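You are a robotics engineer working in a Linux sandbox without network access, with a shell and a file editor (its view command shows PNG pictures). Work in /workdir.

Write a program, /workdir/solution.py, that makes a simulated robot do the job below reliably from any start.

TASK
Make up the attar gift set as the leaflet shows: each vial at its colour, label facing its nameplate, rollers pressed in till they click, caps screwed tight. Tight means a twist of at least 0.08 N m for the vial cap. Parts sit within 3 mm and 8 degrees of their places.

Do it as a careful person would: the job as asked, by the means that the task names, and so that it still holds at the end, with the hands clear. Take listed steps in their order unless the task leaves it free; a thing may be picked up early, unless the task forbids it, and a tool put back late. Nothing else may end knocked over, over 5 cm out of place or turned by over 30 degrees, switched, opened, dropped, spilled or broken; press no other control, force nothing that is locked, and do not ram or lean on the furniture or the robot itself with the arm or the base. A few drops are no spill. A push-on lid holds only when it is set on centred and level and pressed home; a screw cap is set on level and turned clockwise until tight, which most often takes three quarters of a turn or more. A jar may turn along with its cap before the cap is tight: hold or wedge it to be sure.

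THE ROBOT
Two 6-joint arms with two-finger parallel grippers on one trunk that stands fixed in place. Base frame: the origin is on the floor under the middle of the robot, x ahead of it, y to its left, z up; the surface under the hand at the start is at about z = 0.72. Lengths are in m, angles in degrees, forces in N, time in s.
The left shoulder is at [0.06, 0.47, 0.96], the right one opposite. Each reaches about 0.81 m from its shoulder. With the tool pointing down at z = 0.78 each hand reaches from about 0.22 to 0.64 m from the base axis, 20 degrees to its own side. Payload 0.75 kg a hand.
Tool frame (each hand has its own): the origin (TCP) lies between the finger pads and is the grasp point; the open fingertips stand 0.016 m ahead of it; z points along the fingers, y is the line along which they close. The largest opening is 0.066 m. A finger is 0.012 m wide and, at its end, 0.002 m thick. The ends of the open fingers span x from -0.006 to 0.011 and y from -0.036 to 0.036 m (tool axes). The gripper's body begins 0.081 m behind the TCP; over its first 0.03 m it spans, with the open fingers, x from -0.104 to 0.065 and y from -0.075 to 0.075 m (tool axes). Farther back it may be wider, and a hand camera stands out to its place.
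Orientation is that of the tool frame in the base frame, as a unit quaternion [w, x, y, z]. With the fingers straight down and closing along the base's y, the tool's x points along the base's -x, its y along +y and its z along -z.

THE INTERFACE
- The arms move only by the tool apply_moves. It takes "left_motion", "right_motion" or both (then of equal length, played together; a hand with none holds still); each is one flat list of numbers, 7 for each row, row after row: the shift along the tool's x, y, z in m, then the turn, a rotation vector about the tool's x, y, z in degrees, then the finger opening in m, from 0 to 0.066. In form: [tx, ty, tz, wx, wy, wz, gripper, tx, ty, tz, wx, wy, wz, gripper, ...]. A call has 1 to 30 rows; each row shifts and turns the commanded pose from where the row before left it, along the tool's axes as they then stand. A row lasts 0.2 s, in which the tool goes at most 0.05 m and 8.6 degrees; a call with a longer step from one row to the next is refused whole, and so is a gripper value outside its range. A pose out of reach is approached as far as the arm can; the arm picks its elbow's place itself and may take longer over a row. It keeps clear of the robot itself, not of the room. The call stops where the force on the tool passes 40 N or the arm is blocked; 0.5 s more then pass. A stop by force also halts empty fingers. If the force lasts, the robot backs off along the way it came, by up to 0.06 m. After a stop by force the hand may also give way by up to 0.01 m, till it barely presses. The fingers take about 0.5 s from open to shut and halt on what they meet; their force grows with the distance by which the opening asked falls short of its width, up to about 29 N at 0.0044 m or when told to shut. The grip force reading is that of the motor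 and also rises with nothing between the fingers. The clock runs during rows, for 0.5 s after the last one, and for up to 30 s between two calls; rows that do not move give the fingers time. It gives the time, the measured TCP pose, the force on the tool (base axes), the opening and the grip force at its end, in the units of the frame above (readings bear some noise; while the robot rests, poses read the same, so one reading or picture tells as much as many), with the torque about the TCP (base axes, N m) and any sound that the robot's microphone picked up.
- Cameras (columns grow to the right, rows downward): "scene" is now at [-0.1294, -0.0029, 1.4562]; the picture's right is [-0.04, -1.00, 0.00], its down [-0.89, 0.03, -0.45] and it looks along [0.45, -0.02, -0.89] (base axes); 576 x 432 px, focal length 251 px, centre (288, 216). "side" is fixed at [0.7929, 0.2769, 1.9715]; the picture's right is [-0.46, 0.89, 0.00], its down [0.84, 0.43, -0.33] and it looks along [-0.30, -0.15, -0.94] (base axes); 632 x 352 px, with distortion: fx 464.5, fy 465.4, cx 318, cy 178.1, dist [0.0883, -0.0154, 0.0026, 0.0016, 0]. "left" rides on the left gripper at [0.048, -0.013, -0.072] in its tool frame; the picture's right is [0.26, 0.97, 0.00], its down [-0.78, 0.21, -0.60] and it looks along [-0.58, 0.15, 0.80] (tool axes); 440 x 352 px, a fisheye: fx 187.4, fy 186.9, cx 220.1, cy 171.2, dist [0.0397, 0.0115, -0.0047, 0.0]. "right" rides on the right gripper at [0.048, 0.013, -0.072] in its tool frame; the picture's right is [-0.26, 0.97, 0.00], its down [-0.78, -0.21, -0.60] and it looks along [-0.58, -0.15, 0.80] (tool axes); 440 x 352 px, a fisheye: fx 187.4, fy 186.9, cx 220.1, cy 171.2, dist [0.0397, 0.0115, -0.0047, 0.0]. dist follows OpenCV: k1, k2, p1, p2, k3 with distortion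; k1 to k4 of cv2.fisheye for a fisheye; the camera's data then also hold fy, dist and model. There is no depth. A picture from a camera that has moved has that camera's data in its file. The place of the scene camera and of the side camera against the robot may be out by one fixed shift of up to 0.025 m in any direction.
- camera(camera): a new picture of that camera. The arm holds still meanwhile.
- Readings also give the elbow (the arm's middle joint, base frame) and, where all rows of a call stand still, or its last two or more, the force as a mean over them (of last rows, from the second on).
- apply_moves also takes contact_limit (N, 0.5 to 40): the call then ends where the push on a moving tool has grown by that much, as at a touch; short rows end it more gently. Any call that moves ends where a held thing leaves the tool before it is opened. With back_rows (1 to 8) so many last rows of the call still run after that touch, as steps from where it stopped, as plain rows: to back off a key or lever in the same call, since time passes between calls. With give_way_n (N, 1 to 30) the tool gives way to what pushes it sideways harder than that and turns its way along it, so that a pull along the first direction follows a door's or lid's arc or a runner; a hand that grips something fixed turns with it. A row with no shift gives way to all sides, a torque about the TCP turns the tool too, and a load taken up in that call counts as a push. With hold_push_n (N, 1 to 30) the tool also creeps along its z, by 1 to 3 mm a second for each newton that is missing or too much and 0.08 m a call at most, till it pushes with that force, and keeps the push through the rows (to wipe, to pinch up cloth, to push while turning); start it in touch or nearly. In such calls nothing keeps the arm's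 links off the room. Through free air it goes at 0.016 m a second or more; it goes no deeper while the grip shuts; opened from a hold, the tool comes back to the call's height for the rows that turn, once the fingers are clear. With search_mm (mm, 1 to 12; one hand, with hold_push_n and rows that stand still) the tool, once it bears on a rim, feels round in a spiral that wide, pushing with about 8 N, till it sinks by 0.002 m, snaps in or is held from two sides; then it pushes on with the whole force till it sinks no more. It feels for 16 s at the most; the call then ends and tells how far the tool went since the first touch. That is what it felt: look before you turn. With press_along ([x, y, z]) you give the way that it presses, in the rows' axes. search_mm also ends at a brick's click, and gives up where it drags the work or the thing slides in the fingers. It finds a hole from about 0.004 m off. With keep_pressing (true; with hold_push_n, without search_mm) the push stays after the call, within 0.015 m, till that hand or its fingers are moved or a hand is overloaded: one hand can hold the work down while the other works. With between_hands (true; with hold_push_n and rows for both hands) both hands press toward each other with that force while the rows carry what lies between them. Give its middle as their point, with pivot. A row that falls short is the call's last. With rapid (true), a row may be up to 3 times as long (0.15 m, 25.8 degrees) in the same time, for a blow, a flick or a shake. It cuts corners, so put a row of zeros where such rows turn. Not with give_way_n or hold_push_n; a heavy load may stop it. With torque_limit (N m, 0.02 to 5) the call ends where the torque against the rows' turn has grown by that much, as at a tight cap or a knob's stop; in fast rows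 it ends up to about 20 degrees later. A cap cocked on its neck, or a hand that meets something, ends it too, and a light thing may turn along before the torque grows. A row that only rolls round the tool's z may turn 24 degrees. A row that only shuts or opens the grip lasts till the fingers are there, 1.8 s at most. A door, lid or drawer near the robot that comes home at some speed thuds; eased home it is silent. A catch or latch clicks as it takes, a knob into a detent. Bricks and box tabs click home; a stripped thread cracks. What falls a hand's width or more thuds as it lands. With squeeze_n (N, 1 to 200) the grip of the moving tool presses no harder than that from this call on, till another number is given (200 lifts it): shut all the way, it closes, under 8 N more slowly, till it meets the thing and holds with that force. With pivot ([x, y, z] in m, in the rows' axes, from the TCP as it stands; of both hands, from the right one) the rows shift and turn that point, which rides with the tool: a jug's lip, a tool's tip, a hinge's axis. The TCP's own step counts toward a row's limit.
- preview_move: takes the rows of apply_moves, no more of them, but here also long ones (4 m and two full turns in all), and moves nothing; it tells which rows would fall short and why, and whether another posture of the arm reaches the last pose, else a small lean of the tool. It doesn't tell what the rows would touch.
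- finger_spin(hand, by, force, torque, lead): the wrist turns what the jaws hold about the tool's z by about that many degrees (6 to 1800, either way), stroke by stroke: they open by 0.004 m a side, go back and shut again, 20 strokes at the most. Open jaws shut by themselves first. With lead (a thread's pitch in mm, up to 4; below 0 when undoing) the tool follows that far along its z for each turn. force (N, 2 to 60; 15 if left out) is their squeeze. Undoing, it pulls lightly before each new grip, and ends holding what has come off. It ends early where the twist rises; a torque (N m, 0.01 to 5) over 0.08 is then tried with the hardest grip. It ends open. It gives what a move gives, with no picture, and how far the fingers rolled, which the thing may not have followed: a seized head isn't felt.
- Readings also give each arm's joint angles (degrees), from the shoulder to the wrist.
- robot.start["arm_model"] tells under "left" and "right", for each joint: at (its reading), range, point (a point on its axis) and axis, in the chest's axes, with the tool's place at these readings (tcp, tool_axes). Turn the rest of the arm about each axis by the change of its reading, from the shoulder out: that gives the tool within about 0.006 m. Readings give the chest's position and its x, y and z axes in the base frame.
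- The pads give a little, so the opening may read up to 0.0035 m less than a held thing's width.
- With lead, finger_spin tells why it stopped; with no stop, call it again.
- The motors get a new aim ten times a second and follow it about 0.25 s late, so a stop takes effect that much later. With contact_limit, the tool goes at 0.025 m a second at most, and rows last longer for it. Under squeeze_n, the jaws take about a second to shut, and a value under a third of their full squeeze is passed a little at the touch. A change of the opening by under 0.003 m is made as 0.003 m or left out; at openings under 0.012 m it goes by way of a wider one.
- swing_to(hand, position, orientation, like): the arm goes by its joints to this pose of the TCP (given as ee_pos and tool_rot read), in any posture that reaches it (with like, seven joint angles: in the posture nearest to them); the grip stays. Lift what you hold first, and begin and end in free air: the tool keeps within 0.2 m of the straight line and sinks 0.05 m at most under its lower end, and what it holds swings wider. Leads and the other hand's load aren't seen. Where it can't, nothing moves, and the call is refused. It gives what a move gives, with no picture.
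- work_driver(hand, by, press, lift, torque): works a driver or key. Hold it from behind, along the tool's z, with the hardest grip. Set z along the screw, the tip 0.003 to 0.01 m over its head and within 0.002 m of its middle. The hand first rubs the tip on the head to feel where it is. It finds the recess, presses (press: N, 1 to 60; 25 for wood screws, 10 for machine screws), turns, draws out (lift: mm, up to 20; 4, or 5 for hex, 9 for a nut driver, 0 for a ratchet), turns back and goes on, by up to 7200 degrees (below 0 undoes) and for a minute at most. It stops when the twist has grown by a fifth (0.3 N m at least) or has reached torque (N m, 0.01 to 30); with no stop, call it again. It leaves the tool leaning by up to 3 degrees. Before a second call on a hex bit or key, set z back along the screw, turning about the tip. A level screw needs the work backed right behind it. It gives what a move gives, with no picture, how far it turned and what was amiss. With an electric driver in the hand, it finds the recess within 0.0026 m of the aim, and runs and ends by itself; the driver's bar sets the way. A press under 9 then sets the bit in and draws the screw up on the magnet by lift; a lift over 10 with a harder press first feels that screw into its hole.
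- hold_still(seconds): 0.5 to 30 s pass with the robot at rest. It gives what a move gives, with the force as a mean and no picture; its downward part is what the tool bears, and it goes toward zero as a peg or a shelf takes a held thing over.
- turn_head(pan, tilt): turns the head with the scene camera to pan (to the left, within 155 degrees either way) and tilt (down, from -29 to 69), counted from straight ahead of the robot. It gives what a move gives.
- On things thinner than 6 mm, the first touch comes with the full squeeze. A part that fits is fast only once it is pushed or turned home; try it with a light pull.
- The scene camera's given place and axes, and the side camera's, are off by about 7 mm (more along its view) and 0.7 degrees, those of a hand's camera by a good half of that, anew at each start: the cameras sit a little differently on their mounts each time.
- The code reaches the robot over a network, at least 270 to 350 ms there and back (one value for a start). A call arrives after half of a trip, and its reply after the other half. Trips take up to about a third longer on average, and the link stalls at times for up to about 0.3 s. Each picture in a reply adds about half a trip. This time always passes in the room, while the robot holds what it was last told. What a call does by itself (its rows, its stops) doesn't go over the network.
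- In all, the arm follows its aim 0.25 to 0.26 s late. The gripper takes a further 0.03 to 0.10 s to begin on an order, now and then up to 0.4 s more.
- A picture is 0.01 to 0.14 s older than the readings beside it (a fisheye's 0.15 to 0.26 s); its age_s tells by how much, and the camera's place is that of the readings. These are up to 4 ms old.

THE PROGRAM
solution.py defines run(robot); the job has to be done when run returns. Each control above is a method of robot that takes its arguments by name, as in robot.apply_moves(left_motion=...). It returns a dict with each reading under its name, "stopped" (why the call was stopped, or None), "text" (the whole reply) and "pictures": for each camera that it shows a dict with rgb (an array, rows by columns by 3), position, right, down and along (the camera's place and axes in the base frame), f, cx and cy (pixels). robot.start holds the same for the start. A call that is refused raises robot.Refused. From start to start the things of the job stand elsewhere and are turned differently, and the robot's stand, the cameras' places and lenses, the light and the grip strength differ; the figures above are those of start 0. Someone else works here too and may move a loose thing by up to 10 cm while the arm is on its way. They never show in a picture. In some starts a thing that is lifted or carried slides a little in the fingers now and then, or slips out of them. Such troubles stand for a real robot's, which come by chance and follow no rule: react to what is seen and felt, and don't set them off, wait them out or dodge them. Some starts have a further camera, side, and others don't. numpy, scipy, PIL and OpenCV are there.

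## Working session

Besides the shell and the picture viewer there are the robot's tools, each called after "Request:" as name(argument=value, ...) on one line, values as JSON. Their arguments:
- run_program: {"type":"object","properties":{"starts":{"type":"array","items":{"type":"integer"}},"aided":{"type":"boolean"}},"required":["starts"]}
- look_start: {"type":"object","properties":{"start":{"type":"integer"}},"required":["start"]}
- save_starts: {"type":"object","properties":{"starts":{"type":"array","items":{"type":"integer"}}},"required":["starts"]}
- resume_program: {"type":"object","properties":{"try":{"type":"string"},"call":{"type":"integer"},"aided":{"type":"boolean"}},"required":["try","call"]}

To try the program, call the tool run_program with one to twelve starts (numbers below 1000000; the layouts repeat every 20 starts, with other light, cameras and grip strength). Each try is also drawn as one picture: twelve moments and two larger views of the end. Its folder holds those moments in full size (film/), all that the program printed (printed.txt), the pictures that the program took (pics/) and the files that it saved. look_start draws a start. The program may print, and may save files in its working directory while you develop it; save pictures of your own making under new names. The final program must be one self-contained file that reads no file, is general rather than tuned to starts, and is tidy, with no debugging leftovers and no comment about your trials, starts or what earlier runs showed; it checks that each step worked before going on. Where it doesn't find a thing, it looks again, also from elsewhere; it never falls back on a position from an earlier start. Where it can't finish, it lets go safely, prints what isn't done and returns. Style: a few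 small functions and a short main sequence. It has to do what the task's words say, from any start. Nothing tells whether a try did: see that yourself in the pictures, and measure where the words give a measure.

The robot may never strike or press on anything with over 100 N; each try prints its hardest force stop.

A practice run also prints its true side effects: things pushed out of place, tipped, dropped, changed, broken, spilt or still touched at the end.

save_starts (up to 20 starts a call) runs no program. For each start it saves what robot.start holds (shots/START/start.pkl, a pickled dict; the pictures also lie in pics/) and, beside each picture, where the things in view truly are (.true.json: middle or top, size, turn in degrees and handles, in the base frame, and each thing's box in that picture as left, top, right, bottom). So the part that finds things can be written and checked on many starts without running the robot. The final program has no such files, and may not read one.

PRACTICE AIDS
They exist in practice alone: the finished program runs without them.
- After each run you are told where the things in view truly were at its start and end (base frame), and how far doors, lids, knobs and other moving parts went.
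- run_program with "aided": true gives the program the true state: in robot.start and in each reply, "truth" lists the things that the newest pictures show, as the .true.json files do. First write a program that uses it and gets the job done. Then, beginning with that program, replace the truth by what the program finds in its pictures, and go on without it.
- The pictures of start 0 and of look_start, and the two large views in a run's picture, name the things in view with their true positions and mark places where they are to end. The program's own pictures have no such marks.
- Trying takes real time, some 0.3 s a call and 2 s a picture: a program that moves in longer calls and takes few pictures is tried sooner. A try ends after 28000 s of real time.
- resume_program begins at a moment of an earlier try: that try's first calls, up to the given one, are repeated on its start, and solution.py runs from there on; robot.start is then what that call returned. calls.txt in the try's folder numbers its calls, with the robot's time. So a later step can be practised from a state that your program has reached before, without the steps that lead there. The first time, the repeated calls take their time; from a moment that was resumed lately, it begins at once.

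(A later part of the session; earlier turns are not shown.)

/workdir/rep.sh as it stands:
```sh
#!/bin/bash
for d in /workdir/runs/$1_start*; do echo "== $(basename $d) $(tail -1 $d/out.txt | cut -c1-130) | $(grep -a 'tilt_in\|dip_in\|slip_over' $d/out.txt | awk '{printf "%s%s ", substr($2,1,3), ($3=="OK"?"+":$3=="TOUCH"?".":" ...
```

```bash
cd /workdir && cat src/h_hands.py src/i_steps.py src/z_main.py
```

```text
# ---------------------------------------------------------------- taking, carrying and setting down
PADS = np.array([0.0025, 0, 0.01])
SQUEEZE = 25


def move(arm, T, stride=0.012, touching=False):
    if not arm.line(T, stride, touching):
        raise Trouble("the hand was stopped or lost what it held")


def come_above(bench, arm, T):
    travel(bench.use(arm), shifted(T, HOVER), bench.blocks() + [slab(0)])


def lower(arm, T):
    """Comes down to a pose where it may touch something, lining up just above it; returns whether the way was free."""
    above = shifted(T, 0.004 * UP)
    move(arm, above)
    arm.settle(above, PADS, level=0.8 * MM, height=0.8 * MM, tries=8)
    if arm.blocked(above):
        return False
    move(arm, T, touching=True)
    return True


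def clasp(bench, arm, part, T, grasp):
    """Comes down to a grasp of a part whose pose is T, and grips; a grasp that fails is not tried again."""
    snag = block(T @ grasp.pose, (2, 3), np.array([-0.5, 0.5]) * grasp.opening / MM, (15, 16))
    if not lower(arm, T @ grasp.pose):
        bench.snags.append(snag)
        raise Trouble(f"something is in the fingers' way beside the {part.kind.name}")
    arm.grip(0, SQUEEZE)
    if abs(arm.gap - grasp.width) > 0.004:
        bench.snags.append(snag)
        bench.mistaken.append((part.kind, part.middle))
        let_go(arm)
        raise Trouble(f"the fingers missed the {part.kind.name}")
    bench.snags.clear()


def take(bench, arm, part, T, grasp):
    """Takes a part whose pose is T from the hand's place above it, and lifts it."""
    clasp(bench, arm, part, T, grasp)
    along_pads = to_vector(inverse(arm.tool @ pose(PADS)) @ T @ grasp.pose @ pose(PADS)) * [1, 0, 1, 0, 1, 0]
    arm.part, arm.held = part, pose(PADS) @ from_vector(along_pads) @ inverse(grasp.pose @ pose(PADS))
    move(arm, shifted(arm.tool, 0.8 * HOVER))


def let_go(arm):
    """Eases the grip, so that a part can settle between the fingers, then opens and rises."""
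    width = arm.gap
    for room in (0.004, 0.013):
        arm.grip(min(width + room, OPEN))
    arm.part = None
    arm.line(shifted(arm.tool, HOVER))


def set_down(bench, arm, T, blocks):
    tool = T @ inverse(arm.held)
    travel(arm, shifted(tool, 0.8 * HOVER), blocks + [slab(0)])
    lower(arm, shifted(tool, -0.5 * MM * UP))
    let_go(arm)


def find_in_hand(arm, picture, pieces, rise, tilt):
    """Renews the pose of the upright held part from the hand's picture; it may be off by so many mm and degrees.

    Where its height is not well known, it may also have slid down in the fingers.
    """
    frame = pose(apply(arm.tool, PADS), rot_z(heading(arm.tool[:, 1]) - np.pi / 2))
    within = inverse(frame) @ arm.tool @ arm.held
    pieces = [(apply(within, corners), step, solid) for corners, step, solid in pieces]
    fits = [fit_outline([picture], pieces, shifted(frame, -slide * MM * UP), (1.5, 0.3, rise, 0.5, tilt, 0.7), (5, 3, 2, 2))
            for slide in ((0, 2, 4, 6, 8) if rise > 0.5 else (0,))]
    fit = max(fits, key=lambda fit: fit.score - 0.035 * abs(fit.pose[2, 3] - frame[2, 3]) / MM)
    if fit.score < 0.4:
        raise Trouble(f"the {arm.part.kind.name} has shifted in the fingers")
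    arm.held = inverse(arm.tool) @ fit.pose @ within


def pick_up(bench, part, carry):
    """Looks once more from above the part, and takes it."""
    arm, grasp = carry.arm, carry.grasp
    arm.opening = grasp.opening
    come_above(bench, arm, carry.start @ grasp.pose)
    base = pose((*part.middle[:2], part.level))
    again = fit_resting([arm.look()], part.kind, inverse(base) @ part.pose, base, 4)
    if again.score < 0.25:
        raise Trouble(f"the {part.kind.name} has been moved")
    bench.parts.remove(part)
    take(bench, arm, part, again.pose @ inverse(part.pose) @ carry.start, grasp)


def sweep_free(bench, part):
    """Shifts a part that cannot be grasped where it lies, with the shut fingertips."""
    shift, arm, first, last = plan_sweep(bench, part)
    arm.opening = 0
    come_above(bench, arm, first)
    if lower(arm, first):
        move(arm, last, 0.005, touching=True)
        part.pose = shifted(part.pose, shift)
    move(arm, shifted(arm.tool, HOVER))


def fetch(bench, kind, vial, height):
    """Takes a loose part so that it can go to a height over the vial's pocket, setting it down on the way if need be.

    Returns the arm and the part's pose at that goal, turned to suit the grasp.
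    """
    part = bench.loose(kind)
    for _ in range(7):
        known = bench.inspect(part)
        carry = plan_carry(bench, part, bench.pocket(vial, height), bench.blocks(part, vial), known)
        if carry is None:
            sweep_free(bench, part)
            continue
        pick_up(bench, part, carry)
        if carry.final:
            return carry.arm, carry.end
        set_down(bench, carry.arm, carry.end, bench.blocks())
        part.pose, part.level = carry.end, TABLE
        bench.parts.append(part)
    raise Trouble(f"the {kind.name} could not be grasped the right way")


def tilt_in(arm, rim, corner):
    """Brings the held vial into its pocket corner first; returns whether it got in.

    rim is the vial's pose with its bottom level with the opening. The corner is dipped in, slid against
    the pocket's corner and led down along it; then the vial comes upright.
    """
    pivot, tip = apply(rim, corner), apply(arm.held, corner)
    out = unit(pivot - rim[:3, 3])
    tilted = turned(rim, pivot, np.cross(UP, out) * 12 * DEG) @ inverse(arm.held)

    def depth():
        return pivot[2] - apply(arm.tool, tip)[2]

    def go(T, aside, down):
        there = apply(arm.tool, tip) + aside * out - down * UP
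        move(arm, shifted(T, there - apply(T, tip)), 0.004, touching=True)

    start = shifted(tilted, 0.004 * UP - 0.003 * out)
    move(arm, start)
    arm.settle(start, tip, level=0.6 * MM, tries=10)
    go(tilted, 0, 0.0045 - depth())
    for _ in range(2):
        go(tilted, 0.007, 0.001)
        go(tilted, 0, 0.011 - depth())
        if depth() > 0.0077:
            go(rim @ inverse(arm.held), 0, 0.0175 - depth())
            break
    return depth() > 0.012


def dip_in(arm, rim):
    """Lowers the held roller's stem straight into the neck; returns how deep it got.

    The way down is rehearsed above the rim until the arm repeats it without a miss.
    """
    tip, T = arm.held[:3, 3], shifted(rim, 0.004 * UP) @ inverse(arm.held)
    out = unit((rim[:3, 3] - SHOULDER[arm.hand]) * [1, 1, 0])
    aside = 0.004 * (out + np.cross(UP, out))
    move(arm, shifted(T, 0.006 * UP))
    for _ in range(6):
        if not arm.glide(0.036 * UP + aside + arm.miss(T, tip)[:3], -aside - 0.01 * UP, -0.026 * UP):
            raise Trouble("the hand was stopped or lost what it held")
        if np.hypot(*arm.miss(T, tip)[:2]) < 0.35 * MM and abs(arm.miss(T, tip)[2]) < 0.002:
            break
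    arm.glide((arm.miss(T, tip)[2] - 0.0095) * UP)
    return rim[2, 3] - apply(arm.tool, tip)[2]


def slip_over(arm, rim):
    """Lowers the held cap over the roller, whose ball guides it; returns whether it got down."""
    for height in (0.0155, 0.009, 0.004, -0.001):
        T = shifted(rim, height * UP) @ inverse(arm.held)
        move(arm, T, 0.006, touching=height < 0.015)
        if height > 0.015:
            arm.settle(T, arm.held[:3, 3], level=0.5 * MM, tries=10)
    return (arm.tool @ arm.held)[2, 3] - rim[2, 3] < 0.004
# ---------------------------------------------------------------- the steps of the job
STROKE, TWIST, BEARING, PITCH = 150 * DEG, 0.09, 7, 0.002
ROLLER_LOOSE, ROLLER_HOME, CAP_LOOSE = NECK_TOP - 0.007, NECK_TOP - 0.008, NECK_TOP - 0.007
ON_RIM, OFFSETS = (0, 5), ((0, 0), (0, 0), (1.2, 0), (-1.2, 0), (0, 1.2), (0, -1.2), (2.2, 0), (-2.2, 0))


def fit_stand(bench, arm, picture):
    """Renews the stand's pose from a near picture; it may have been pushed by a centimetre."""
    hiding = bench.hiding() + ([apply(arm.tool @ arm.held, 1.15 * arm.part.kind.hull)] if arm.part else [])
    for steps in ((0, -5, 5), (0, -5, 5, -10, 10, -15, 15)):
        fits = [fit_outline([picture], STAND, bench.stand @ level_pose(x * MM, y * MM, 0), (4, 4, 0.5, 0.3, 0.3, 3),
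                            (5, 3, 2, 2), hiding) for x in steps for y in steps]
        fit = max(fits, key=lambda fit: fit.count + 8 * (fit is fits[0]))
        if fit.score > 0.65:
            break
    if fit.score < 0.55 or fit.count < 30:
        raise Trouble("the stand is not where it was seen")
    bench.stand = level_pose(*fit.pose[:2, 3], heading(fit.pose[:, 0]), STAND_TOP)


def look_at_stand(bench, arm):
    picture = look_at(bench.use(arm), bench.stand[:3, 3], (0.17, 0.2, 0.24), bench.blocks() + [slab(0)], lambda sight: -2 * sight[2])
    fit_stand(bench, arm, picture)


def place_stand(bench):
    """Brings the stand to where the hands reach straight down to its pockets; with vials in it, it is slid."""
    carry = plan_stand(bench)
    if carry is None:
        return
    arm, grasp = carry.arm, carry.grasp
    look_at_stand(bench, arm)
    arm.opening = min(grasp.opening, grasp.width + 0.013)
    come_above(bench, arm, bench.stand @ grasp.pose)
    fit_stand(bench, arm, arm.look())
    stand, bench.stand = Part(STAND_KIND, bench.stand), carry.end
    if any(bench.stage.values()):
        clasp(bench, arm, stand, stand.pose, grasp)
        move(arm, carry.end @ grasp.pose, 0.008, touching=True)
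        let_go(arm)
    else:
        take(bench, arm, stand, stand.pose, grasp)
        set_down(bench, arm, carry.end, bench.blocks(bench))
    look_at_stand(bench, arm)


def seat_vial(bench, vial):
    arm, _ = fetch(bench, vial, vial, -0.003)
    for _ in range(6):
        travel(arm, bench.pocket(vial, 0.024) @ inverse(arm.held), bench.blocks() + [slab(0)])
        picture = arm.look()
        find_in_hand(arm, picture, vial.pieces + [(ring + 0.06 * UP, step, False) for ring, step, _ in NECK], 1.5, 3)
        fit_stand(bench, arm, picture)
        corner = np.sign(apply(inverse(bench.pocket(vial)), SHOULDER[arm.hand])) * [0.012, 0.012, 0]
        if tilt_in(arm, bench.pocket(vial), corner):
            return let_go(arm)
        move(arm, shifted(arm.tool, 0.025 * UP))
    raise Trouble(f"the {vial.name} vial does not go into its pocket")


def find_on_axis(picture, pieces, T, spread):
    """Finds an upright round thing at T's height, within some mm of T; returns its pose and the fit's score."""
    starts = [shifted(T, np.array([x, y, 0]) * spread * MM) for x in (0, -1, 1) for y in (0, -1, 1)]
    fits = [fit_outline([picture], pieces, start, (spread, spread, 0.2, 0.1, 0.1, 0.1), (4, 3, 2, 2)) for start in starts]
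    fit = max(fits, key=lambda fit: fit.score - 0.03 * np.linalg.norm((fit.pose - T)[:2, 3]) / MM)
    return shifted(T, (fit.pose - T)[:3, 3] * [1, 1, 0]), fit.score


def sight_neck(bench, arm, vial, goal, rise, offset):
    """Stops short of the neck with the held part, finds both in one picture and comes above the neck.

    Returns the part's pose on the rim, with an offset in mm ahead and to the left of the hand.
    """
    kind, tool = arm.part.kind, goal @ inverse(arm.held)
    ahead = unit((tool[:3, 2] + 0.1 * tool[:3, 0]) * [1, 1, 0])
    travel(arm, shifted(tool, 0.028 * UP - (3 * kind.radius + 0.024) * ahead), bench.blocks() + [slab(0)])
    picture = arm.look()
    top, pieces, height = (ROLLER_TOP, NECK, NECK_TOP) if kind is ROLLER else (CAP_TOP, ROLLER_TOP, ROLLER_HOME)
    find_in_hand(arm, picture, top, rise, 1.2)
    fit_stand(bench, arm, picture)
    neck, score = find_on_axis(picture, pieces, bench.pocket(vial, height), 1.5)
    if score < 0.5:
        raise Trouble(f"the {vial.name} vial's neck is not where it should be")
    place = neck[:3, 3] + (offset[0] * ahead + offset[1] * np.cross(UP, ahead)) * MM
    rim = pose((*place[:2], STAND_TOP + NECK_TOP), goal[:3, :3])
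    move(arm, shifted(rim, 0.022 * UP) @ inverse(arm.held))
    return rim


def set_roller(bench, vial):
    """Sets a roller loosely into the neck. It first touches the rim on purpose, to feel how high that is."""
    arm, goal = fetch(bench, ROLLER, vial, NECK_TOP - 0.004)
    bench.arms[0].sounds = bench.arms[1].sounds = ""
    for count, offset in enumerate((ON_RIM,) + OFFSETS):
        depth = dip_in(arm, sight_neck(bench, arm, vial, goal, 0.2 if count else 0.6, offset))
        if count and depth > 0.0028:
            return let_go(arm)
        arm.held = inverse(arm.tool) @ shifted(arm.tool @ arm.held, (min(depth, 0.0005) if count else depth) * UP)
        move(arm, shifted(arm.tool, 0.025 * UP))
    raise Trouble(f"the roller does not find the {vial.name} vial's neck")


def set_cap(bench, vial):
    arm, goal = fetch(bench, CAP, vial, NECK_TOP - 0.004)
    for offset in OFFSETS[:5]:
        if slip_over(arm, sight_neck(bench, arm, vial, goal, 1.5, offset)):
            return let_go(arm)
        move(arm, shifted(arm.tool, 0.025 * UP))
    raise Trouble(f"the cap does not go over the {vial.name} vial's roller")


def come_upright(bench, vial, height, opening, rolls):
    """Brings the better arm straight above the vial; returns it and its pose with the fingertips so high over the rim."""
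    above, options = leaning(bench.pocket(vial, NECK_TOP + height + 0.016)[:3, 3], 0, 0), []
    for arm, roll in itertools.product(bench.arms, rolls):
        q = solve_joints(arm.hand, above)
        if q is not None:
            T = forward(arm.hand, np.r_[q[:5], roll * DEG])
            options.append((strain(arm, T, opening, bench.blocks(vial)), arm, T))
    cost, arm, T = min(options, key=lambda option: option[0], default=(np.inf, None, None))
    if cost == np.inf:
        raise Trouble(f"the {vial.name} vial is out of reach")
    arm.opening = opening
    come_above(bench, arm, T)
    return arm, T


def over(T, thing, x=0.0):
    """The tool pose T shifted on its level, so that an upright thing lies at that x of the tool."""
    return shifted(T, (thing[:3, 3] - apply(T, (x, 0, 0))) * [1, 1, 0])


def right_up(bench, vial):
    """Stands up what leans on the neck, by nearly closing the fingers round it from several sides."""
    for roll in (-45, 45, -45):
        arm, T = come_upright(bench, vial, 0.003, 0.05, [roll])
        lower(arm, over(T, bench.pocket(vial), PADS[0]))
        for opening in (0.024, 0.017, 0.05):
            arm.grip(opening, 5)
        move(arm, shifted(T, HOVER))


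def press_roller(bench, vial):
    """Presses on the roller's ball with nearly shut fingertips until it clicks."""
    def clicked():
        return any("snap" in arm.sounds for arm in bench.arms)

    for _ in range(3):
        arm, T = come_upright(bench, vial, 0.0135, 0.004, (0, -45, 45, -90, 90))
        picture = arm.look()
        fit_stand(bench, arm, picture)
        roller, score = find_on_axis(picture, ROLLER_TOP, bench.pocket(vial, ROLLER_LOOSE), 1.5)
        ball = np.median(picture.sample(picture.light, apply(roller, lathe((1, 17), (2.5, 17)))), 0)
        if score > 0.55 and ball.min() > 0.5 * ball.max():
            lower(arm, over(T, roller, PADS[0]))
            for _ in range(10):
                if clicked() or not arm.push(5) or arm.load > 35:
                    break
            arm.line(shifted(T, HOVER))
            if clicked():
                return
        elif score > 0.55:
            break
        right_up(bench, vial)
    bench.stage[vial] = SEATED
    raise Trouble(f"no roller clicks into the {vial.name} vial")


def turn_cap(bench, arm, vial):
    """One clockwise stroke, bearing down so that the stand does not turn along; returns how far the cap went."""
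    arm.grip(0)
    if abs(arm.gap - 2 * CAP.radius) > 0.003:
        let_go(arm)
        bench.stage[vial] = CLICKED
        raise Trouble(f"no cap stands on the {vial.name} vial")
    move(arm, shifted(arm.tool, -0.002 * UP), touching=True)
    arm.push(BEARING)
    angle = arm.twist(STROKE, TWIST)
    arm.relax()
    arm.grip(0.036)
    return angle


def screw_cap(bench, vial):
    """Screws the cap down until the twist stops two strokes in a row at the same place."""
    arm, T = come_upright(bench, vial, 0.004, 0.036, [-STROKE / 2 / DEG])
    strokes = []
    for _ in range(12):
        picture, sunk = arm.look(), min(sum(strokes) / (2 * np.pi) * PITCH, 0.005)
        fit_stand(bench, arm, picture)
        cap, score = find_on_axis(picture, CAP_TOP, bench.pocket(vial, CAP_LOOSE - sunk), 1.5)
        T = over(T, cap if score > 0.55 else bench.pocket(vial), 0.7 * MM)
        move(arm, T)
        arm.settle(T, PADS, level=0.7 * MM, tries=6)
        strokes.append(turn_cap(bench, arm, vial))
        if len(strokes) > 1 and strokes[-2] < STROKE - 4 * DEG and strokes[-1] < 45 * DEG:
            return move(arm, shifted(arm.tool, HOVER))
        move(arm, T)
    raise Trouble(f"the {vial.name} vial's cap does not get tight")


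def put_away(bench, arm):
    """Puts what the hand holds on the nearest free place."""
    kind, T = arm.part.kind, arm.tool @ arm.held
    if kind is STAND_KIND:
        return set_down(bench, arm, level_pose(*T[:2, 3], heading(T[:, 0]), STAND_TOP), bench.room)
    ways, blocks = {(arm, Grasp(inverse(arm.held), arm.gap, arm.gap + 0.013, 0)): (0, None)}, bench.blocks()
    places = [place for spot in free_spots(bench, blocks) for place in resting_poses(kind, spot, False)]
    set_down(bench, arm, min(places, key=lambda place: cheapest(ways, place, blocks, 100)[0] + 5 * apart(place[:, 3], T[:, 3])), blocks)


def free_hands(bench):
    """Lifts the hands and puts what they still hold on the table."""
    for arm in bench.arms:
        if not arm.part and arm.opening < arm.gap - 0.002:
            arm.relax()
            let_go(arm)
        raised = shifted(arm.tool, 0.03 * UP)
        if raised[2, 3] < TABLE + 0.14 and reachable(arm.hand, raised) is not None:
            arm.line(raised)
        if arm.part and arm.gap > 0.006:
            put_away(bench, arm)
        arm.part = None


def look_around(bench):
    for arm in bench.arms:
        arm.opening = OPEN
    bench.stand = find_stand(bench.use(bench.arms[0]))
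    look_at_stand(bench, bench.arms[0])
    bench.survey()


def next_step(bench):
    """Does what comes next: the vials first, then the rollers, then the caps; a vial that gave trouble waits its turn."""
    vial = min(VIALS, key=lambda vial: ((bench.stage[vial] + 1) // 2, bench.tries[vial]))
    bench.tries[vial] += 1
    (seat_vial, set_roller, press_roller, set_cap, screw_cap)[bench.stage[vial]](bench, vial)
    bench.stage[vial], bench.tries[vial] = bench.stage[vial] + 1, 0
# ---------------------------------------------------------------- the main sequence
ATTEMPTS = 25
MISSING = ("is not in the stand", "has no roller", "has a loose roller", "has no cap", "has a loose cap")


def make_up_set(bench):
    """Works from whatever state the table is in to the finished set."""
    free_hands(bench)
    if bench.stand is None:
        bench.stand = calibrate(bench.arms)
    look_around(bench)
    place_stand(bench)
    while min(bench.stage.values()) < TIGHT:
        next_step(bench)


def withdraw(bench):
    free_hands(bench)
    for arm in bench.arms:
        park(arm)


def persist(robot, bench, task, attempts):
    for _ in range(attempts):
        try:
            return task(bench)
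        except (Trouble, robot.Refused) as trouble:
            print(f"Setback: {trouble}.")


def run(robot):
    bench = Bench(robot)
    persist(robot, bench, make_up_set, ATTEMPTS)
    persist(robot, bench, withdraw, 3)
    for vial, stage in bench.stage.items():
        print(f"The {vial.name} vial is finished." if stage == TIGHT else f"Not done: the {vial.name} vial {MISSING[stage]}.")
```

```bash
cd /workdir && cat harness.py faults.py exp.py; ./rep.sh 035 | cut -c1-170
```

```text
# ---------------------------------------------------------------- development harness
import pickle, contextlib, traceback, time, sys
np.set_printoptions(precision=2, suppress=True, linewidth=200)
LOG = []
U6 = np.repeat([1e3, 57.296], 3)
class Spy:
    def __init__(s, robot):
        s._r = robot; s.start = robot.start; s.Refused = robot.Refused; s.n = 0; s.truth = {}
    def __getattr__(s, name):
        def call(**kw):
            r = getattr(s._r, name)(**kw); s.n += 1; s.last = r
            extra = [l for l in r['text'].split('\n') if not l.startswith(('stops so far', 't:', 'left_', 'right_', 'chest', 'head', 'left joints', 'right joints'))]
            if name != 'camera' and (extra or r.get('stopped')) and 'torque grew' not in (r.get('stopped') or ''): print('  [%d]' % s.n, (r.get('stopped') or str(extra)).split(';')[0][:110])
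            LOG.append(('call', s.n, name, kw, {k: v for k, v in r.items() if k != 'pictures'}))
            return r
        return call
_look = Arm.look
PICS = []; BENCH = []
def look(s, tag=''):
    import sys
    p = _look(s); p.tag = tag = tag or sys._getframe(1).f_code.co_name + '<' + sys._getframe(2).f_code.co_name
    shot = s.robot.last['pictures'][s.hand]
    PICS.append(dict(n=s.robot.n, tag=tag, hand=s.hand, shot=shot, pose=p.pose, tool=s.tool, readings=s.readings, gap=s.gap, truth=s.robot.last.get('truth'),
                     tools={a.hand: (a.tool, a.gap) for a in ARMS}, held=s.held, kind=s.part and s.part.kind.name,
                     stand=BENCH and BENCH[0].stand, stage=BENCH and list(BENCH[0].stage.values())))
    return p
Arm.look = look
ARMS = []
_init = Arm.__init__
def init(s, *a):
    _init(s, *a); ARMS.append(s)
Arm.__init__ = init
def run(robot):
    with open('out.txt', 'w') as f, contextlib.redirect_stdout(f):
        try: main(Spy(robot))
        except Exception: traceback.print_exc(file=f)
    pickle.dump(dict(log=LOG, pics=PICS, cal={a.hand: (a.offset, a.mount, a.mount_error) for a in ARMS}), open('log.pkl', 'wb'))
    print(open("out.txt").read()[-40:])
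def start_key(robot): return tuple(np.round(np.r_[robot.start['left_ee_pos'], robot.start['right_ee_pos']], 4))
def quat(T): return [float(v) for v in np.roll(Rotation.from_matrix(T[:3, :3]).as_quat(), 1)]
def truths(robot):
    seen = {}
    for t in list(robot.start.get('truth') or []) + [t for p in PICS for t in (p['truth'] or [])]:
        seen[t['name'], round(t['centre'][0], 2), round(t['centre'][1], 2)] = t
    return list(seen.values())
def calibrated(robot, arms):
    import os
    name = '/workdir/cal/%s.pkl' % '_'.join('%.4f' % v for v in start_key(robot))
    if os.path.exists(name):
        stand, cal, TT = pickle.load(open(name, 'rb'))
        for a in arms: a.offset, a.mount, a.mount_error = cal[a.hand]
        for a in arms[::-1]: park(a)
    else:
        stand, views = calibrate(arms); TT = truths(robot)
        print(np.array([v.error for v in views]))
        pickle.dump((stand, {a.hand: (a.offset, a.mount, a.mount_error) for a in arms}, TT), open('cal_' + os.path.basename(name), 'wb'))
    print('stand', to_vector(stand) * U6, 'calls', robot.n)
    for a in arms: print(a.offset / DEG, a.mount_error * U6)
    t = [t for t in TT if 'stand' in t['name']][0]
    return stand, TT, stand @ inverse(level_pose(*t['centre'][:2], t['yaw'] * DEG, STAND_TOP))
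def st(arm,tag,target=None):
    r=arm.reply;h=arm.hand
    print(tag,'n',arm.robot.n,'t',r['t'],'p',arm.tool[:3,3]*1e3,'miss',None if target is None else arm.miss(target)*U6,'gap',arm.gap,'gf',r[h+'_finger_force'],'F',r[h+'_contact_force'],'M',r[h+'_wrist_torque'],'lag',(arm.command-arm.readings)/DEG,'sag',arm.sag/DEG)
def resync(arm): arm.command=arm.readings+arm.sag
def truth_now(arm,name,near=None,tag=''):
    arm.look(tag); c=[t for t in PICS[-1]['truth'] if name in t['name']]
    if near is not None: c.sort(key=lambda t:np.linalg.norm(np.array(t['centre'][:2])-near[:2]))
    print('   truth',tag,c[:1] and (c[0]['name'],c[0]['centre'],c[0]['yaw'],c[0]['tilt'],c[0]['foot_top_z']))
    return c[0] if c else None
def goto(arm,T,tag,**k):
    arm.line(T);n=arm.robot.n;ok=arm.settle(T,**k);st(arm,tag+' %s/%d'%(ok,arm.robot.n-n),T)
def layout_of(robot):
    for s in range(20):
        if start_key(robot)==tuple(np.round(np.r_[[(st:=pickle.load(open('/workdir/shots/%d/start.pkl'%s,'rb')))['left_ee_pos'],st['right_ee_pos']]].ravel(),4)): return s

def ck_name(r): return 'ck_%s.pkl' % '_'.join('%.4f' % v for v in np.r_[r['t'], r['left_ee_pos'], r['right_ee_pos']])
KINDS = {k.name: k for k in VIALS + [ROLLER, CAP]}
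def checkpoint(bench, extra, tag):
    robot = bench.arms[0].robot; robot.hold_still(seconds=0.5)
    extra = dict(extra, n=robot.n + extra.get('n0', 0))
    pk = lambda p: (p.kind.name, p.pose, p.score)
    d = {k: v for k, v in vars(bench).items() if k not in ('arms', 'parts', 'stage', 'mistaken', 'tries')}
    pickle.dump((d, [{k: v for k, v in vars(a).items() if k not in ('robot', 'reply', 'part')} for a in bench.arms], [pk(p) for p in bench.parts],
                 {v.name: b for v, b in bench.stage.items()}, extra), open(ck_name(robot.last), 'wb'))
    print('CHECKPOINT', tag, 'call', robot.n + extra.get('n0', 0), 't', robot.last['t'])
def restore(bench):
    import os
    import glob
    r = bench.arms[0].robot.start; key = lambda n: np.array([float(v) for v in n.split('ck_')[1][:-4].split('_')])
    if r['t'] < 1: return None
    gap, name = min((np.linalg.norm((key(n) - key(ck_name(r))) * [1e-4, 1, 1, 1, 1, 1, 1]), n) for n in glob.glob('/workdir/cal/ck_*'))
    print('restore', gap, name, r['t'])
    d, arms, parts, built, extra = pickle.load(open(name, 'rb')); un = lambda p: Part(KINDS[p[0]], *p[1:])
    vars(bench).update(d); bench.parts = [un(p) for p in parts]; bench.stage = {KINDS[k]: (b if isinstance(b, int) else (0, 1, 3, 4)[len(b)]) for k, b in built.items()}
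    for a, v in zip(bench.arms, arms): vars(a).update(v)
    return extra
def truth_of(name, near):
    c = [t for t in (PICS[-1]['truth'] or []) if name in t['name'] and (name != 'roller' or 'plug' in t['name'])]
    c.sort(key=lambda t: np.linalg.norm(np.array(t['centre']) - near))
    return c[0] if c else None
def compare(tag, name, T, length):
    mid = apply(T, (0, 0, length / 2)); t = truth_of(name, mid)
    print('   %s %s n%d est %s tilt %.0f yaw %.0f' % (tag, name, PICS[-1]['n'], mid * 1e3, np.arccos(np.clip(T[2, 2], -1, 1)) / DEG, heading(T[:, 0] if T[2, 2] > .7 else T[:, 2]) / DEG),
          t and 'true-est %s tilt %s yaw %s' % ((np.array(t['centre']) - mid) * 1e3, t['tilt'], t['yaw']))
def spy(name, after):
    f = globals()[name]
    def g(*a, **k):
        r = f(*a, **k); after(r, *a, **k); return r
    globals()[name] = g
def show_carry(c, *a):
    if c: g = c.grasp.pose; print('PLAN', a[1].kind.name if len(a) > 1 else 'stand', c.arm.hand, 'final' if c.final else 'stage', 'pitch %.0f cost %.1f' % (np.arccos(np.clip(-g[2, 2], -1, 1)) / DEG, c.cost), 'ends' if abs(g[2, 1]) > .5 else '', c.start[:3, 3], c.end[:3, 3], 'cam z %.2f %.2f' % ((c.start @ g)[2, 0], (c.end @ g)[2, 0]))
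spy('plan_sweep', lambda r, b, p: print('SWEEP', p.kind.name, p.middle, 'shift', r[0] * 1e3, r[1].hand, 'z', r[2][:3, 2]))
spy('plan_carry', show_carry); spy('plan_stand', show_carry)
spy('find_in_hand', lambda r, arm, *a: compare('held', arm.part.kind.name, arm.tool @ arm.held, arm.part.kind.length))
spy('fit_stand', lambda r, bench, *a: compare('fit', 'stand', bench.stand, -.024))
_letgo = let_go
def let_go(arm):
    part, T = arm.part, arm.part and arm.tool @ arm.held; _letgo(arm)
    if part and part.kind is not STAND_KIND: arm.look('released'); compare('released', part.kind.name, T, part.kind.length)
_fr = fit_resting
def fit_resting(*a, **k):
    import sys
    r = _fr(*a, **k)
    if sys._getframe(1).f_code.co_name == 'pick_up': print('   again %.2f' % r.score, (r.pose - a[3] @ a[2])[:3, 3] * 1e3)
    return r
_insp = Bench.inspect
def inspect(s, part, *a):
    n = len(PICS); r = _insp(s, part, *a); compare('inspected(%d, %s)' % (len(PICS) - n, r), part.kind.name, part.pose, part.kind.length); return r
Bench.inspect = inspect
def begin(robot):
    bench = Bench(robot); BENCH.append(bench); extra = restore(bench)
    if extra is not None: extra['n0'] = extra.get('n', 0)
    if extra is None:
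        bench.stand, TT, fix = calibrated(robot, bench.arms); extra = dict(fix=fix)
        bench.survey(); print('survey', ['%s %.2f %s' % (p.kind.name, p.score, p.middle[:2]) for p in bench.parts], bench.front)
        checkpoint(bench, extra, 'survey')
    return bench, extra


spy('find_on_axis', lambda r, pic, pieces, T, *a: print('   axis n%d' % PICS[-1]['n'], {id(NECK): 'neck', id(ROLLER_TOP): 'roller', id(CAP_TOP): 'cap'}[id(pieces)], 'score %.2f' % r[1], (r[0] - T)[:2, 3] * 1e3))
AIM = []
_move = move
def move(arm, T, stride=0.012, touching=False):
    _move(arm, T, stride, touching)
    if AIM and touching:
        rim, edge = AIM[0]; d = (apply(arm.tool @ arm.held, edge) - apply(rim, edge)) * 1e3; out = unit(rim[:3, :3] @ edge) if edge.any() else rim[:3, 0]
        print('      n%d edge out %.1f side %.1f z %.1f' % (arm.robot.n, d @ out, d @ np.cross(UP, out), d[2]), 'Fz', arm.reply[arm.hand + '_contact_force'][2])
def aimed(name):
    f = globals()[name]
    def g(arm, rim, *a):
        AIM[:] = [(rim, a[0] if a else np.zeros(3))]
        try: r = f(arm, rim, *a); print('   ', name, arm.part.kind.name, 'OK' if r else 'MISSED'); return r
        finally: AIM.clear()
    globals()[name] = g
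aimed('tilt_in'); aimed('slip_over')
_dip = dip_in
def dip_in(arm, rim):
    n = arm.robot.n; d = _dip(arm, rim); e = (arm.tool @ arm.held - rim)[:2, 3] * 1e3; a = unit(arm.tool[:3, 2] * [1, 1, 0])[:2]
    print('    dip_in roller', 'TOUCH' if sys._getframe(1).f_locals['count'] == 0 else 'OK' if d > .0028 else 'MISSED', 'n%d calls %d depth %.1f ahead %.1f left %.1f' % (arm.robot.n, arm.robot.n - n, d * 1e3, e @ a, e @ [-a[1], a[0]]), 'Fz', arm.reply[arm.hand + '_contact_force'][2])
    return d
def show_turn(r, bench, arm, vial):
    c, v, s = (truth_of(n, arm.tool[:3, 3]) or {} for n in ('vial cap', 'attar vial', 'stand'))
    print('   turned n%d %.0f' % (arm.robot.n, r / DEG), 'before: cap', c.get('centre'), c.get('yaw'), c.get('tilt'), 'vial', v.get('centre'), v.get('yaw'), 'stand', s.get('centre'), s.get('yaw'), 'tool', arm.tool[:3, 3] * 1e3)
spy('turn_cap', show_turn)
def work(bench, extra, until=TIGHT, lost=False):
    troubles = 0
    while min(bench.stage.values()) < until and troubles < 20:
        try:
            if lost: free_hands(bench); look_around(bench); print('survey', ['%s %.2f %s' % (p.kind.name, p.score, p.middle[:2]) for p in bench.parts])
            if lost or not any(bench.stage.values()): place_stand(bench)
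            lost = False; next_step(bench)
            checkpoint(bench, extra, ''.join(map(str, bench.stage.values())))
        except Trouble as e:
            print('TROUBLE n%d' % (bench.arms[0].robot.n + extra.get('n0', 0)), e); troubles += 1; lost = True
    free_hands(bench)
    try:
        look_at_stand(bench, bench.arms[0]); TT = PICS[-1]['truth']; S = [t for t in TT if 'stand' in t['name']][0]
        near = [t for t in TT if np.linalg.norm(np.array(t['centre'][:2]) - S['centre'][:2]) < .07]
        verdict = 'yaws %s z %s' % ([int(wrap(t['yaw'] - S['yaw'], 360)) for t in near if 'attar vial' in t['name']], sorted(int(round(t['centre'][2] * 1e3)) for t in near if t is not S))
    except Exception as e: verdict = repr(e)
    for arm in bench.arms: park(arm)
    print('END', list(bench.stage.values()), 'troubles', troubles, verdict)
FAULT = dict(p=0.0, left=0, kinds=('rose', 'jasmine', 'khus', 'roller', 'cap'))
RNG = []
_travel = travel
def travel(arm, target, blocks=UNEXPLORED):
    if not RNG: RNG.append(np.random.default_rng(int(abs(sum(start_key(arm.robot))) * 1e4) + FAULT.get('seed', 0)))
    if arm.part and arm.part.kind.name in FAULT['kinds'] and FAULT['left'] and sys._getframe(1).f_code.co_name != 'set_down' and RNG[0].random() < FAULT['p']:
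        FAULT['left'] -= 1; share = RNG[0].choice([0, .3, .6, .8, 1.0]); name = arm.part.kind.name
        if share: _travel(arm, shifted(forward(arm.hand, arm.joints + share * (arm.solve(target) - arm.joints)), 0.01 * UP), blocks)
        p = arm.tool[:3, 3]; arm.grip(arm.gap + .008); arm.robot.hold_still(seconds=1.5); arm.grip(0); arm.look('dropped'); t = truth_of(name, p)
        print('INJECT n%d' % arm.robot.n, name, 'share', share, 'from', p, 'to', t and (t['centre'], t['tilt']), 'in stand', t and apply(inverse(BENCH[0].stand), t['centre']) * 1e3)
        raise Trouble('dropped on purpose')
    _travel(arm, target, blocks)
def main(robot):
    FAULT.update(p=0.45, left=4)
    work(*begin(robot))
== 035_start25 END [0, 1, 1] troubles 20 yaws [1, 3, 2] z [758, 758, 758] | jas+ khu+ | turns 
INJECT n68 rose share 1.0 from [ 0.35 -0.03  0.83] to ([0.342, -0.028, 0.758], 0) in stand [-57.11   3.82  14.  ]
TROUBLE n68 dropped on purpose
INJECT n139 jasmine share 0.6 from [ 0.46 -0.03  0.82] to ([0.458, -0.084, 0.732], 90) in stand [-120.28  -79.14  -12.  ]
TROUBLE n139 dropped on purpose
TROUBLE n180 the hand was stopped or lost what it held
INJECT n249 khus share 0.3 from [ 0.38 -0.05  0.8 ] to ([0.374, -0.055, 0.775], 2) in stand [-80.76  25.89  31.  ]
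TROUBLE n249 dropped on purpose
TROUBLE n310 no loose rose is in sight
INJECT n419 khus share 0.3 from [ 0.38 -0.07  0.8 ] to ([0.444, -0.073, 0.732], 90) in stand [ -69.07 -102.83  -12.  ]
TROUBLE n419 dropped on purpose
TROUBLE n464 no loose rose is in sight
TROUBLE n558 no loose rose is in sight
TROUBLE n589 no loose rose is in sight
TROUBLE n619 no loose rose is in sight
TROUBLE n649 no loose rose is in sight
TROUBLE n694 no loose rose is in sight
TROUBLE n724 no loose rose is in sight
TROUBLE n754 no loose rose is in sight
TROUBLE n784 no loose rose is in sight
TROUBLE n814 no loose rose is in sight
TROUBLE n844 no loose rose is in sight
TROUBLE n874 no loose rose is in sight
TROUBLE n904 no loose rose is in sight
TROUBLE n934 no loose rose is in sight
== 035_start28 END [3, 3, 1] troubles 20 yaws [0, 0, 0] z [751, 758, 758, 758, 791, 791] | jas+ ros+ khu+ rol. rol. rol- rol- rol- rol- rol- rol- rol- rol+ rol. rol- rol-
INJECT n81 rose share 0.3 from [ 0.42 -0.12  0.82] to ([0.429, -0.118, 0.774], 1) in stand [96.74 17.8  30.  ]
TROUBLE n81 dropped on purpose
INJECT n172 khus share 0.3 from [ 0.35 -0.1   0.82] to ([0.324, -0.125, 0.732], 90) in stand [ 77.87 -83.17 -12.  ]
TROUBLE n172 dropped on purpose
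INJECT n320 khus share 0.0 from [ 0.39 -0.18  0.8 ] to ([0.422, -0.24, 0.732], 90) in stand [214.63 -23.08 -12.  ]
TROUBLE n320 dropped on purpose
TROUBLE n357 the khus is not where it was seen
INJECT n467 roller share 0.6 from [0.4  0.06 0.84] to ([0.4, 0.031, 0.751], 90) in stand [-50.29  34.01   7.  ]
TROUBLE n467 dropped on purpose
TROUBLE n513 the jasmine vial's neck is not where it should be
TROUBLE n568 the arm was stopped on its way
TROUBLE n817 no loose roller is in sight
TROUBLE n847 no loose roller is in sight
TROUBLE n877 no loose roller is in sight
TROUBLE n907 no loose roller is in sight
TROUBLE n937 no loose roller is in sight
TROUBLE n967 no loose roller is in sight
TROUBLE n997 no loose roller is in sight
TROUBLE n1027 no loose roller is in sight
TROUBLE n1057 no loose roller is in sight
TROUBLE n1087 no loose roller is in sight
TROUBLE n1117 no loose roller is in sight
TROUBLE n1147 no loose roller is in sight
TROUBLE n1177 no loose roller is in sight
== 035_start29 END [5, 5, 5] troubles 8 yaws [0, -1, 2] z [758, 758, 758, 791, 791, 792] | khu+ jas- jas+ ros+ rol. rol+ rol. rol+ rol. rol. rol- rol+ cap+ cap+ cap+ | tu
INJECT n76 rose share 1.0 from [0.3  0.02 0.82] to ([0.233, 0.053, 0.732], 90) in stand [-128.55  -20.02  -12.  ]
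TROUBLE n76 dropped on purpose
INJECT n152 jasmine share 0.3 from [ 0.47 -0.13  0.81] to ([0.495, -0.148, 0.732], 90) in stand [162.19   7.2  -12.  ]
TROUBLE n152 dropped on purpose
SWEEP rose [0.23 0.05 0.73] shift [53.31 59.65  0.  ] left z [-0.63  0.13 -0.77]
TROUBLE n236 the rose is not where it was seen
TROUBLE n361 a pose is out of reach
TROUBLE n417 no loose rose is in sight
SWEEP rose [0.24 0.1  0.73] shift [78.64 14.71  0.  ] left z [-0.63 -0.12 -0.77]
SWEEP rose [0.32 0.12 0.73] shift [10.31 79.33  0.  ] left z [ 0.  0. -1.]
INJECT n827 roller share 0.3 from [ 0.44 -0.12  0.8 ] to ([0.401, -0.134, 0.727], 90) in stand [ 48.91  56.36 -17.  ]
TROUBLE n827 dropped on purpose
INJECT n896 roller share 0.0 from [ 0.4  -0.14  0.77] to ([0.409, -0.135, 0.729], 132) in stand [ 28.71  94.3  -15.  ]
TROUBLE n896 dropped on purpose
TROUBLE n992 the roller has shifted in the fingers
== 035_start30 END [0, 1, 1] troubles 20 yaws [0, 0] z [758, 758] | khu+ jas+ | turns 
INJECT n74 rose share 1.0 from [ 0.36 -0.09  0.82] to ([0.357, -0.087, 0.774], 16) in stand [-56.73   4.34  30.  ]
TROUBLE n74 dropped on purpose
INJECT n124 jasmine share 0.6 from [ 0.42 -0.09  0.82] to ([0.42, -0.092, 0.75], 0) in stand [-52.69 -58.46   6.  ]
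TROUBLE n124 dropped on purpose
TROUBLE n204 no loose rose is in sight
TROUBLE n271 no loose rose is in sight
TROUBLE n302 no loose rose is in sight
TROUBLE n332 no loose rose is in sight
TROUBLE n362 no loose rose is in sight
TROUBLE n392 no loose rose is in sight
TROUBLE n422 no loose rose is in sight
TROUBLE n452 no loose rose is in sight
TROUBLE n482 no loose rose is in sight
TROUBLE n512 no loose rose is in sight
TROUBLE n542 no loose rose is in sight
TROUBLE n572 no loose rose is in sight
TROUBLE n602 no loose rose is in sight
TROUBLE n632 no loose rose is in sight
TROUBLE n662 no loose rose is in sight
TROUBLE n692 no loose rose is in sight
TROUBLE n722 no loose rose is in sight
TROUBLE n752 no loose rose is in sight
== 035_start31 END [5, 5, 5] troubles 6 yaws [1, 0, -3] z [758, 758, 758, 791, 791, 791, 792] | jas+ khu+ ros+ rol. rol. rol. rol+ rol. rol- rol- rol+ rol. rol- rol+ cap+
INJECT n78 rose share 0.3 from [ 0.4  -0.25  0.81] to ([0.379, -0.211, 0.732], 90) in stand [-120.58  160.49  -12.  ]
TROUBLE n78 dropped on purpose
INJECT n135 jasmine share 0.3 from [ 0.49 -0.21  0.81] to ([0.492, -0.212, 0.75], 0) in stand [-223.4   111.44    6.  ]
TROUBLE n135 dropped on purpose
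INJECT n191 khus share 0.6 from [ 0.35 -0.05  0.82] to ([0.285, -0.121, 0.732], 90) in stand [  3.09 120.63 -12.  ]
TROUBLE n191 dropped on purpose
INJECT n323 rose share 0.3 from [ 0.41 -0.18  0.81] to ([0.368, -0.164, 0.732], 90) in stand [-55.86 122.43 -12.  ]
TROUBLE n323 dropped on purpose
TROUBLE n620 the rose vial's neck is not where it should be
TROUBLE n699 the jasmine vial's neck is not where it should be
== 035_start32 END [1, 0, 1] troubles 20 yaws [0, 0, 0] z [757, 758, 758] | ros+ khu+ | turns 
INJECT n113 jasmine share 0.3 from [ 0.47 -0.13  0.82] to ([0.42, -0.049, 0.732], 90) in stand [ 26.55 -87.9  -12.  ]
TROUBLE n113 dropped on purpose
INJECT n182 khus share 0.3 from [ 0.47 -0.09  0.81] to ([0.46, -0.018, 0.732], 90) in stand [ 75.94 -84.8  -12.  ]
TROUBLE n182 dropped on purpose
INJECT n251 jasmine share 0.6 from [ 0.34 -0.08  0.76] to ([0.33, -0.08, 0.751], 46) in stand [-20.08 -31.84   7.  ]
TROUBLE n251 dropped on purpose
INJECT n402 jasmine share 1.0 from [ 0.28 -0.04  0.83] to ([0.281, -0.021, 0.757], 71) in stand [21.68  4.41 13.  ]
TROUBLE n402 dropped on purpose
TROUBLE n462 the jasmine is not where it was seen
TROUBLE n501 the jasmine is not where it was seen
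TROUBLE n531 no loose jasmine is in sight
TROUBLE n561 no loose jasmine is in sight
TROUBLE n609 the fingers missed the jasmine
TROUBLE n649 the jasmine is not where it was seen
TROUBLE n687 the jasmine is not where it was seen
TROUBLE n726 the jasmine has been moved
TROUBLE n768 the jasmine is not where it was seen
TROUBLE n805 the jasmine is not where it was seen
TROUBLE n855 the jasmine is not where it was seen
TROUBLE n896 the jasmine is not where it was seen
TROUBLE n937 the jasmine is not where it was seen
TROUBLE n976 the jasmine is not where it was seen
TROUBLE n1015 the jasmine is not where it was seen
TROUBLE n1056 the jasmine is not where it was seen
```

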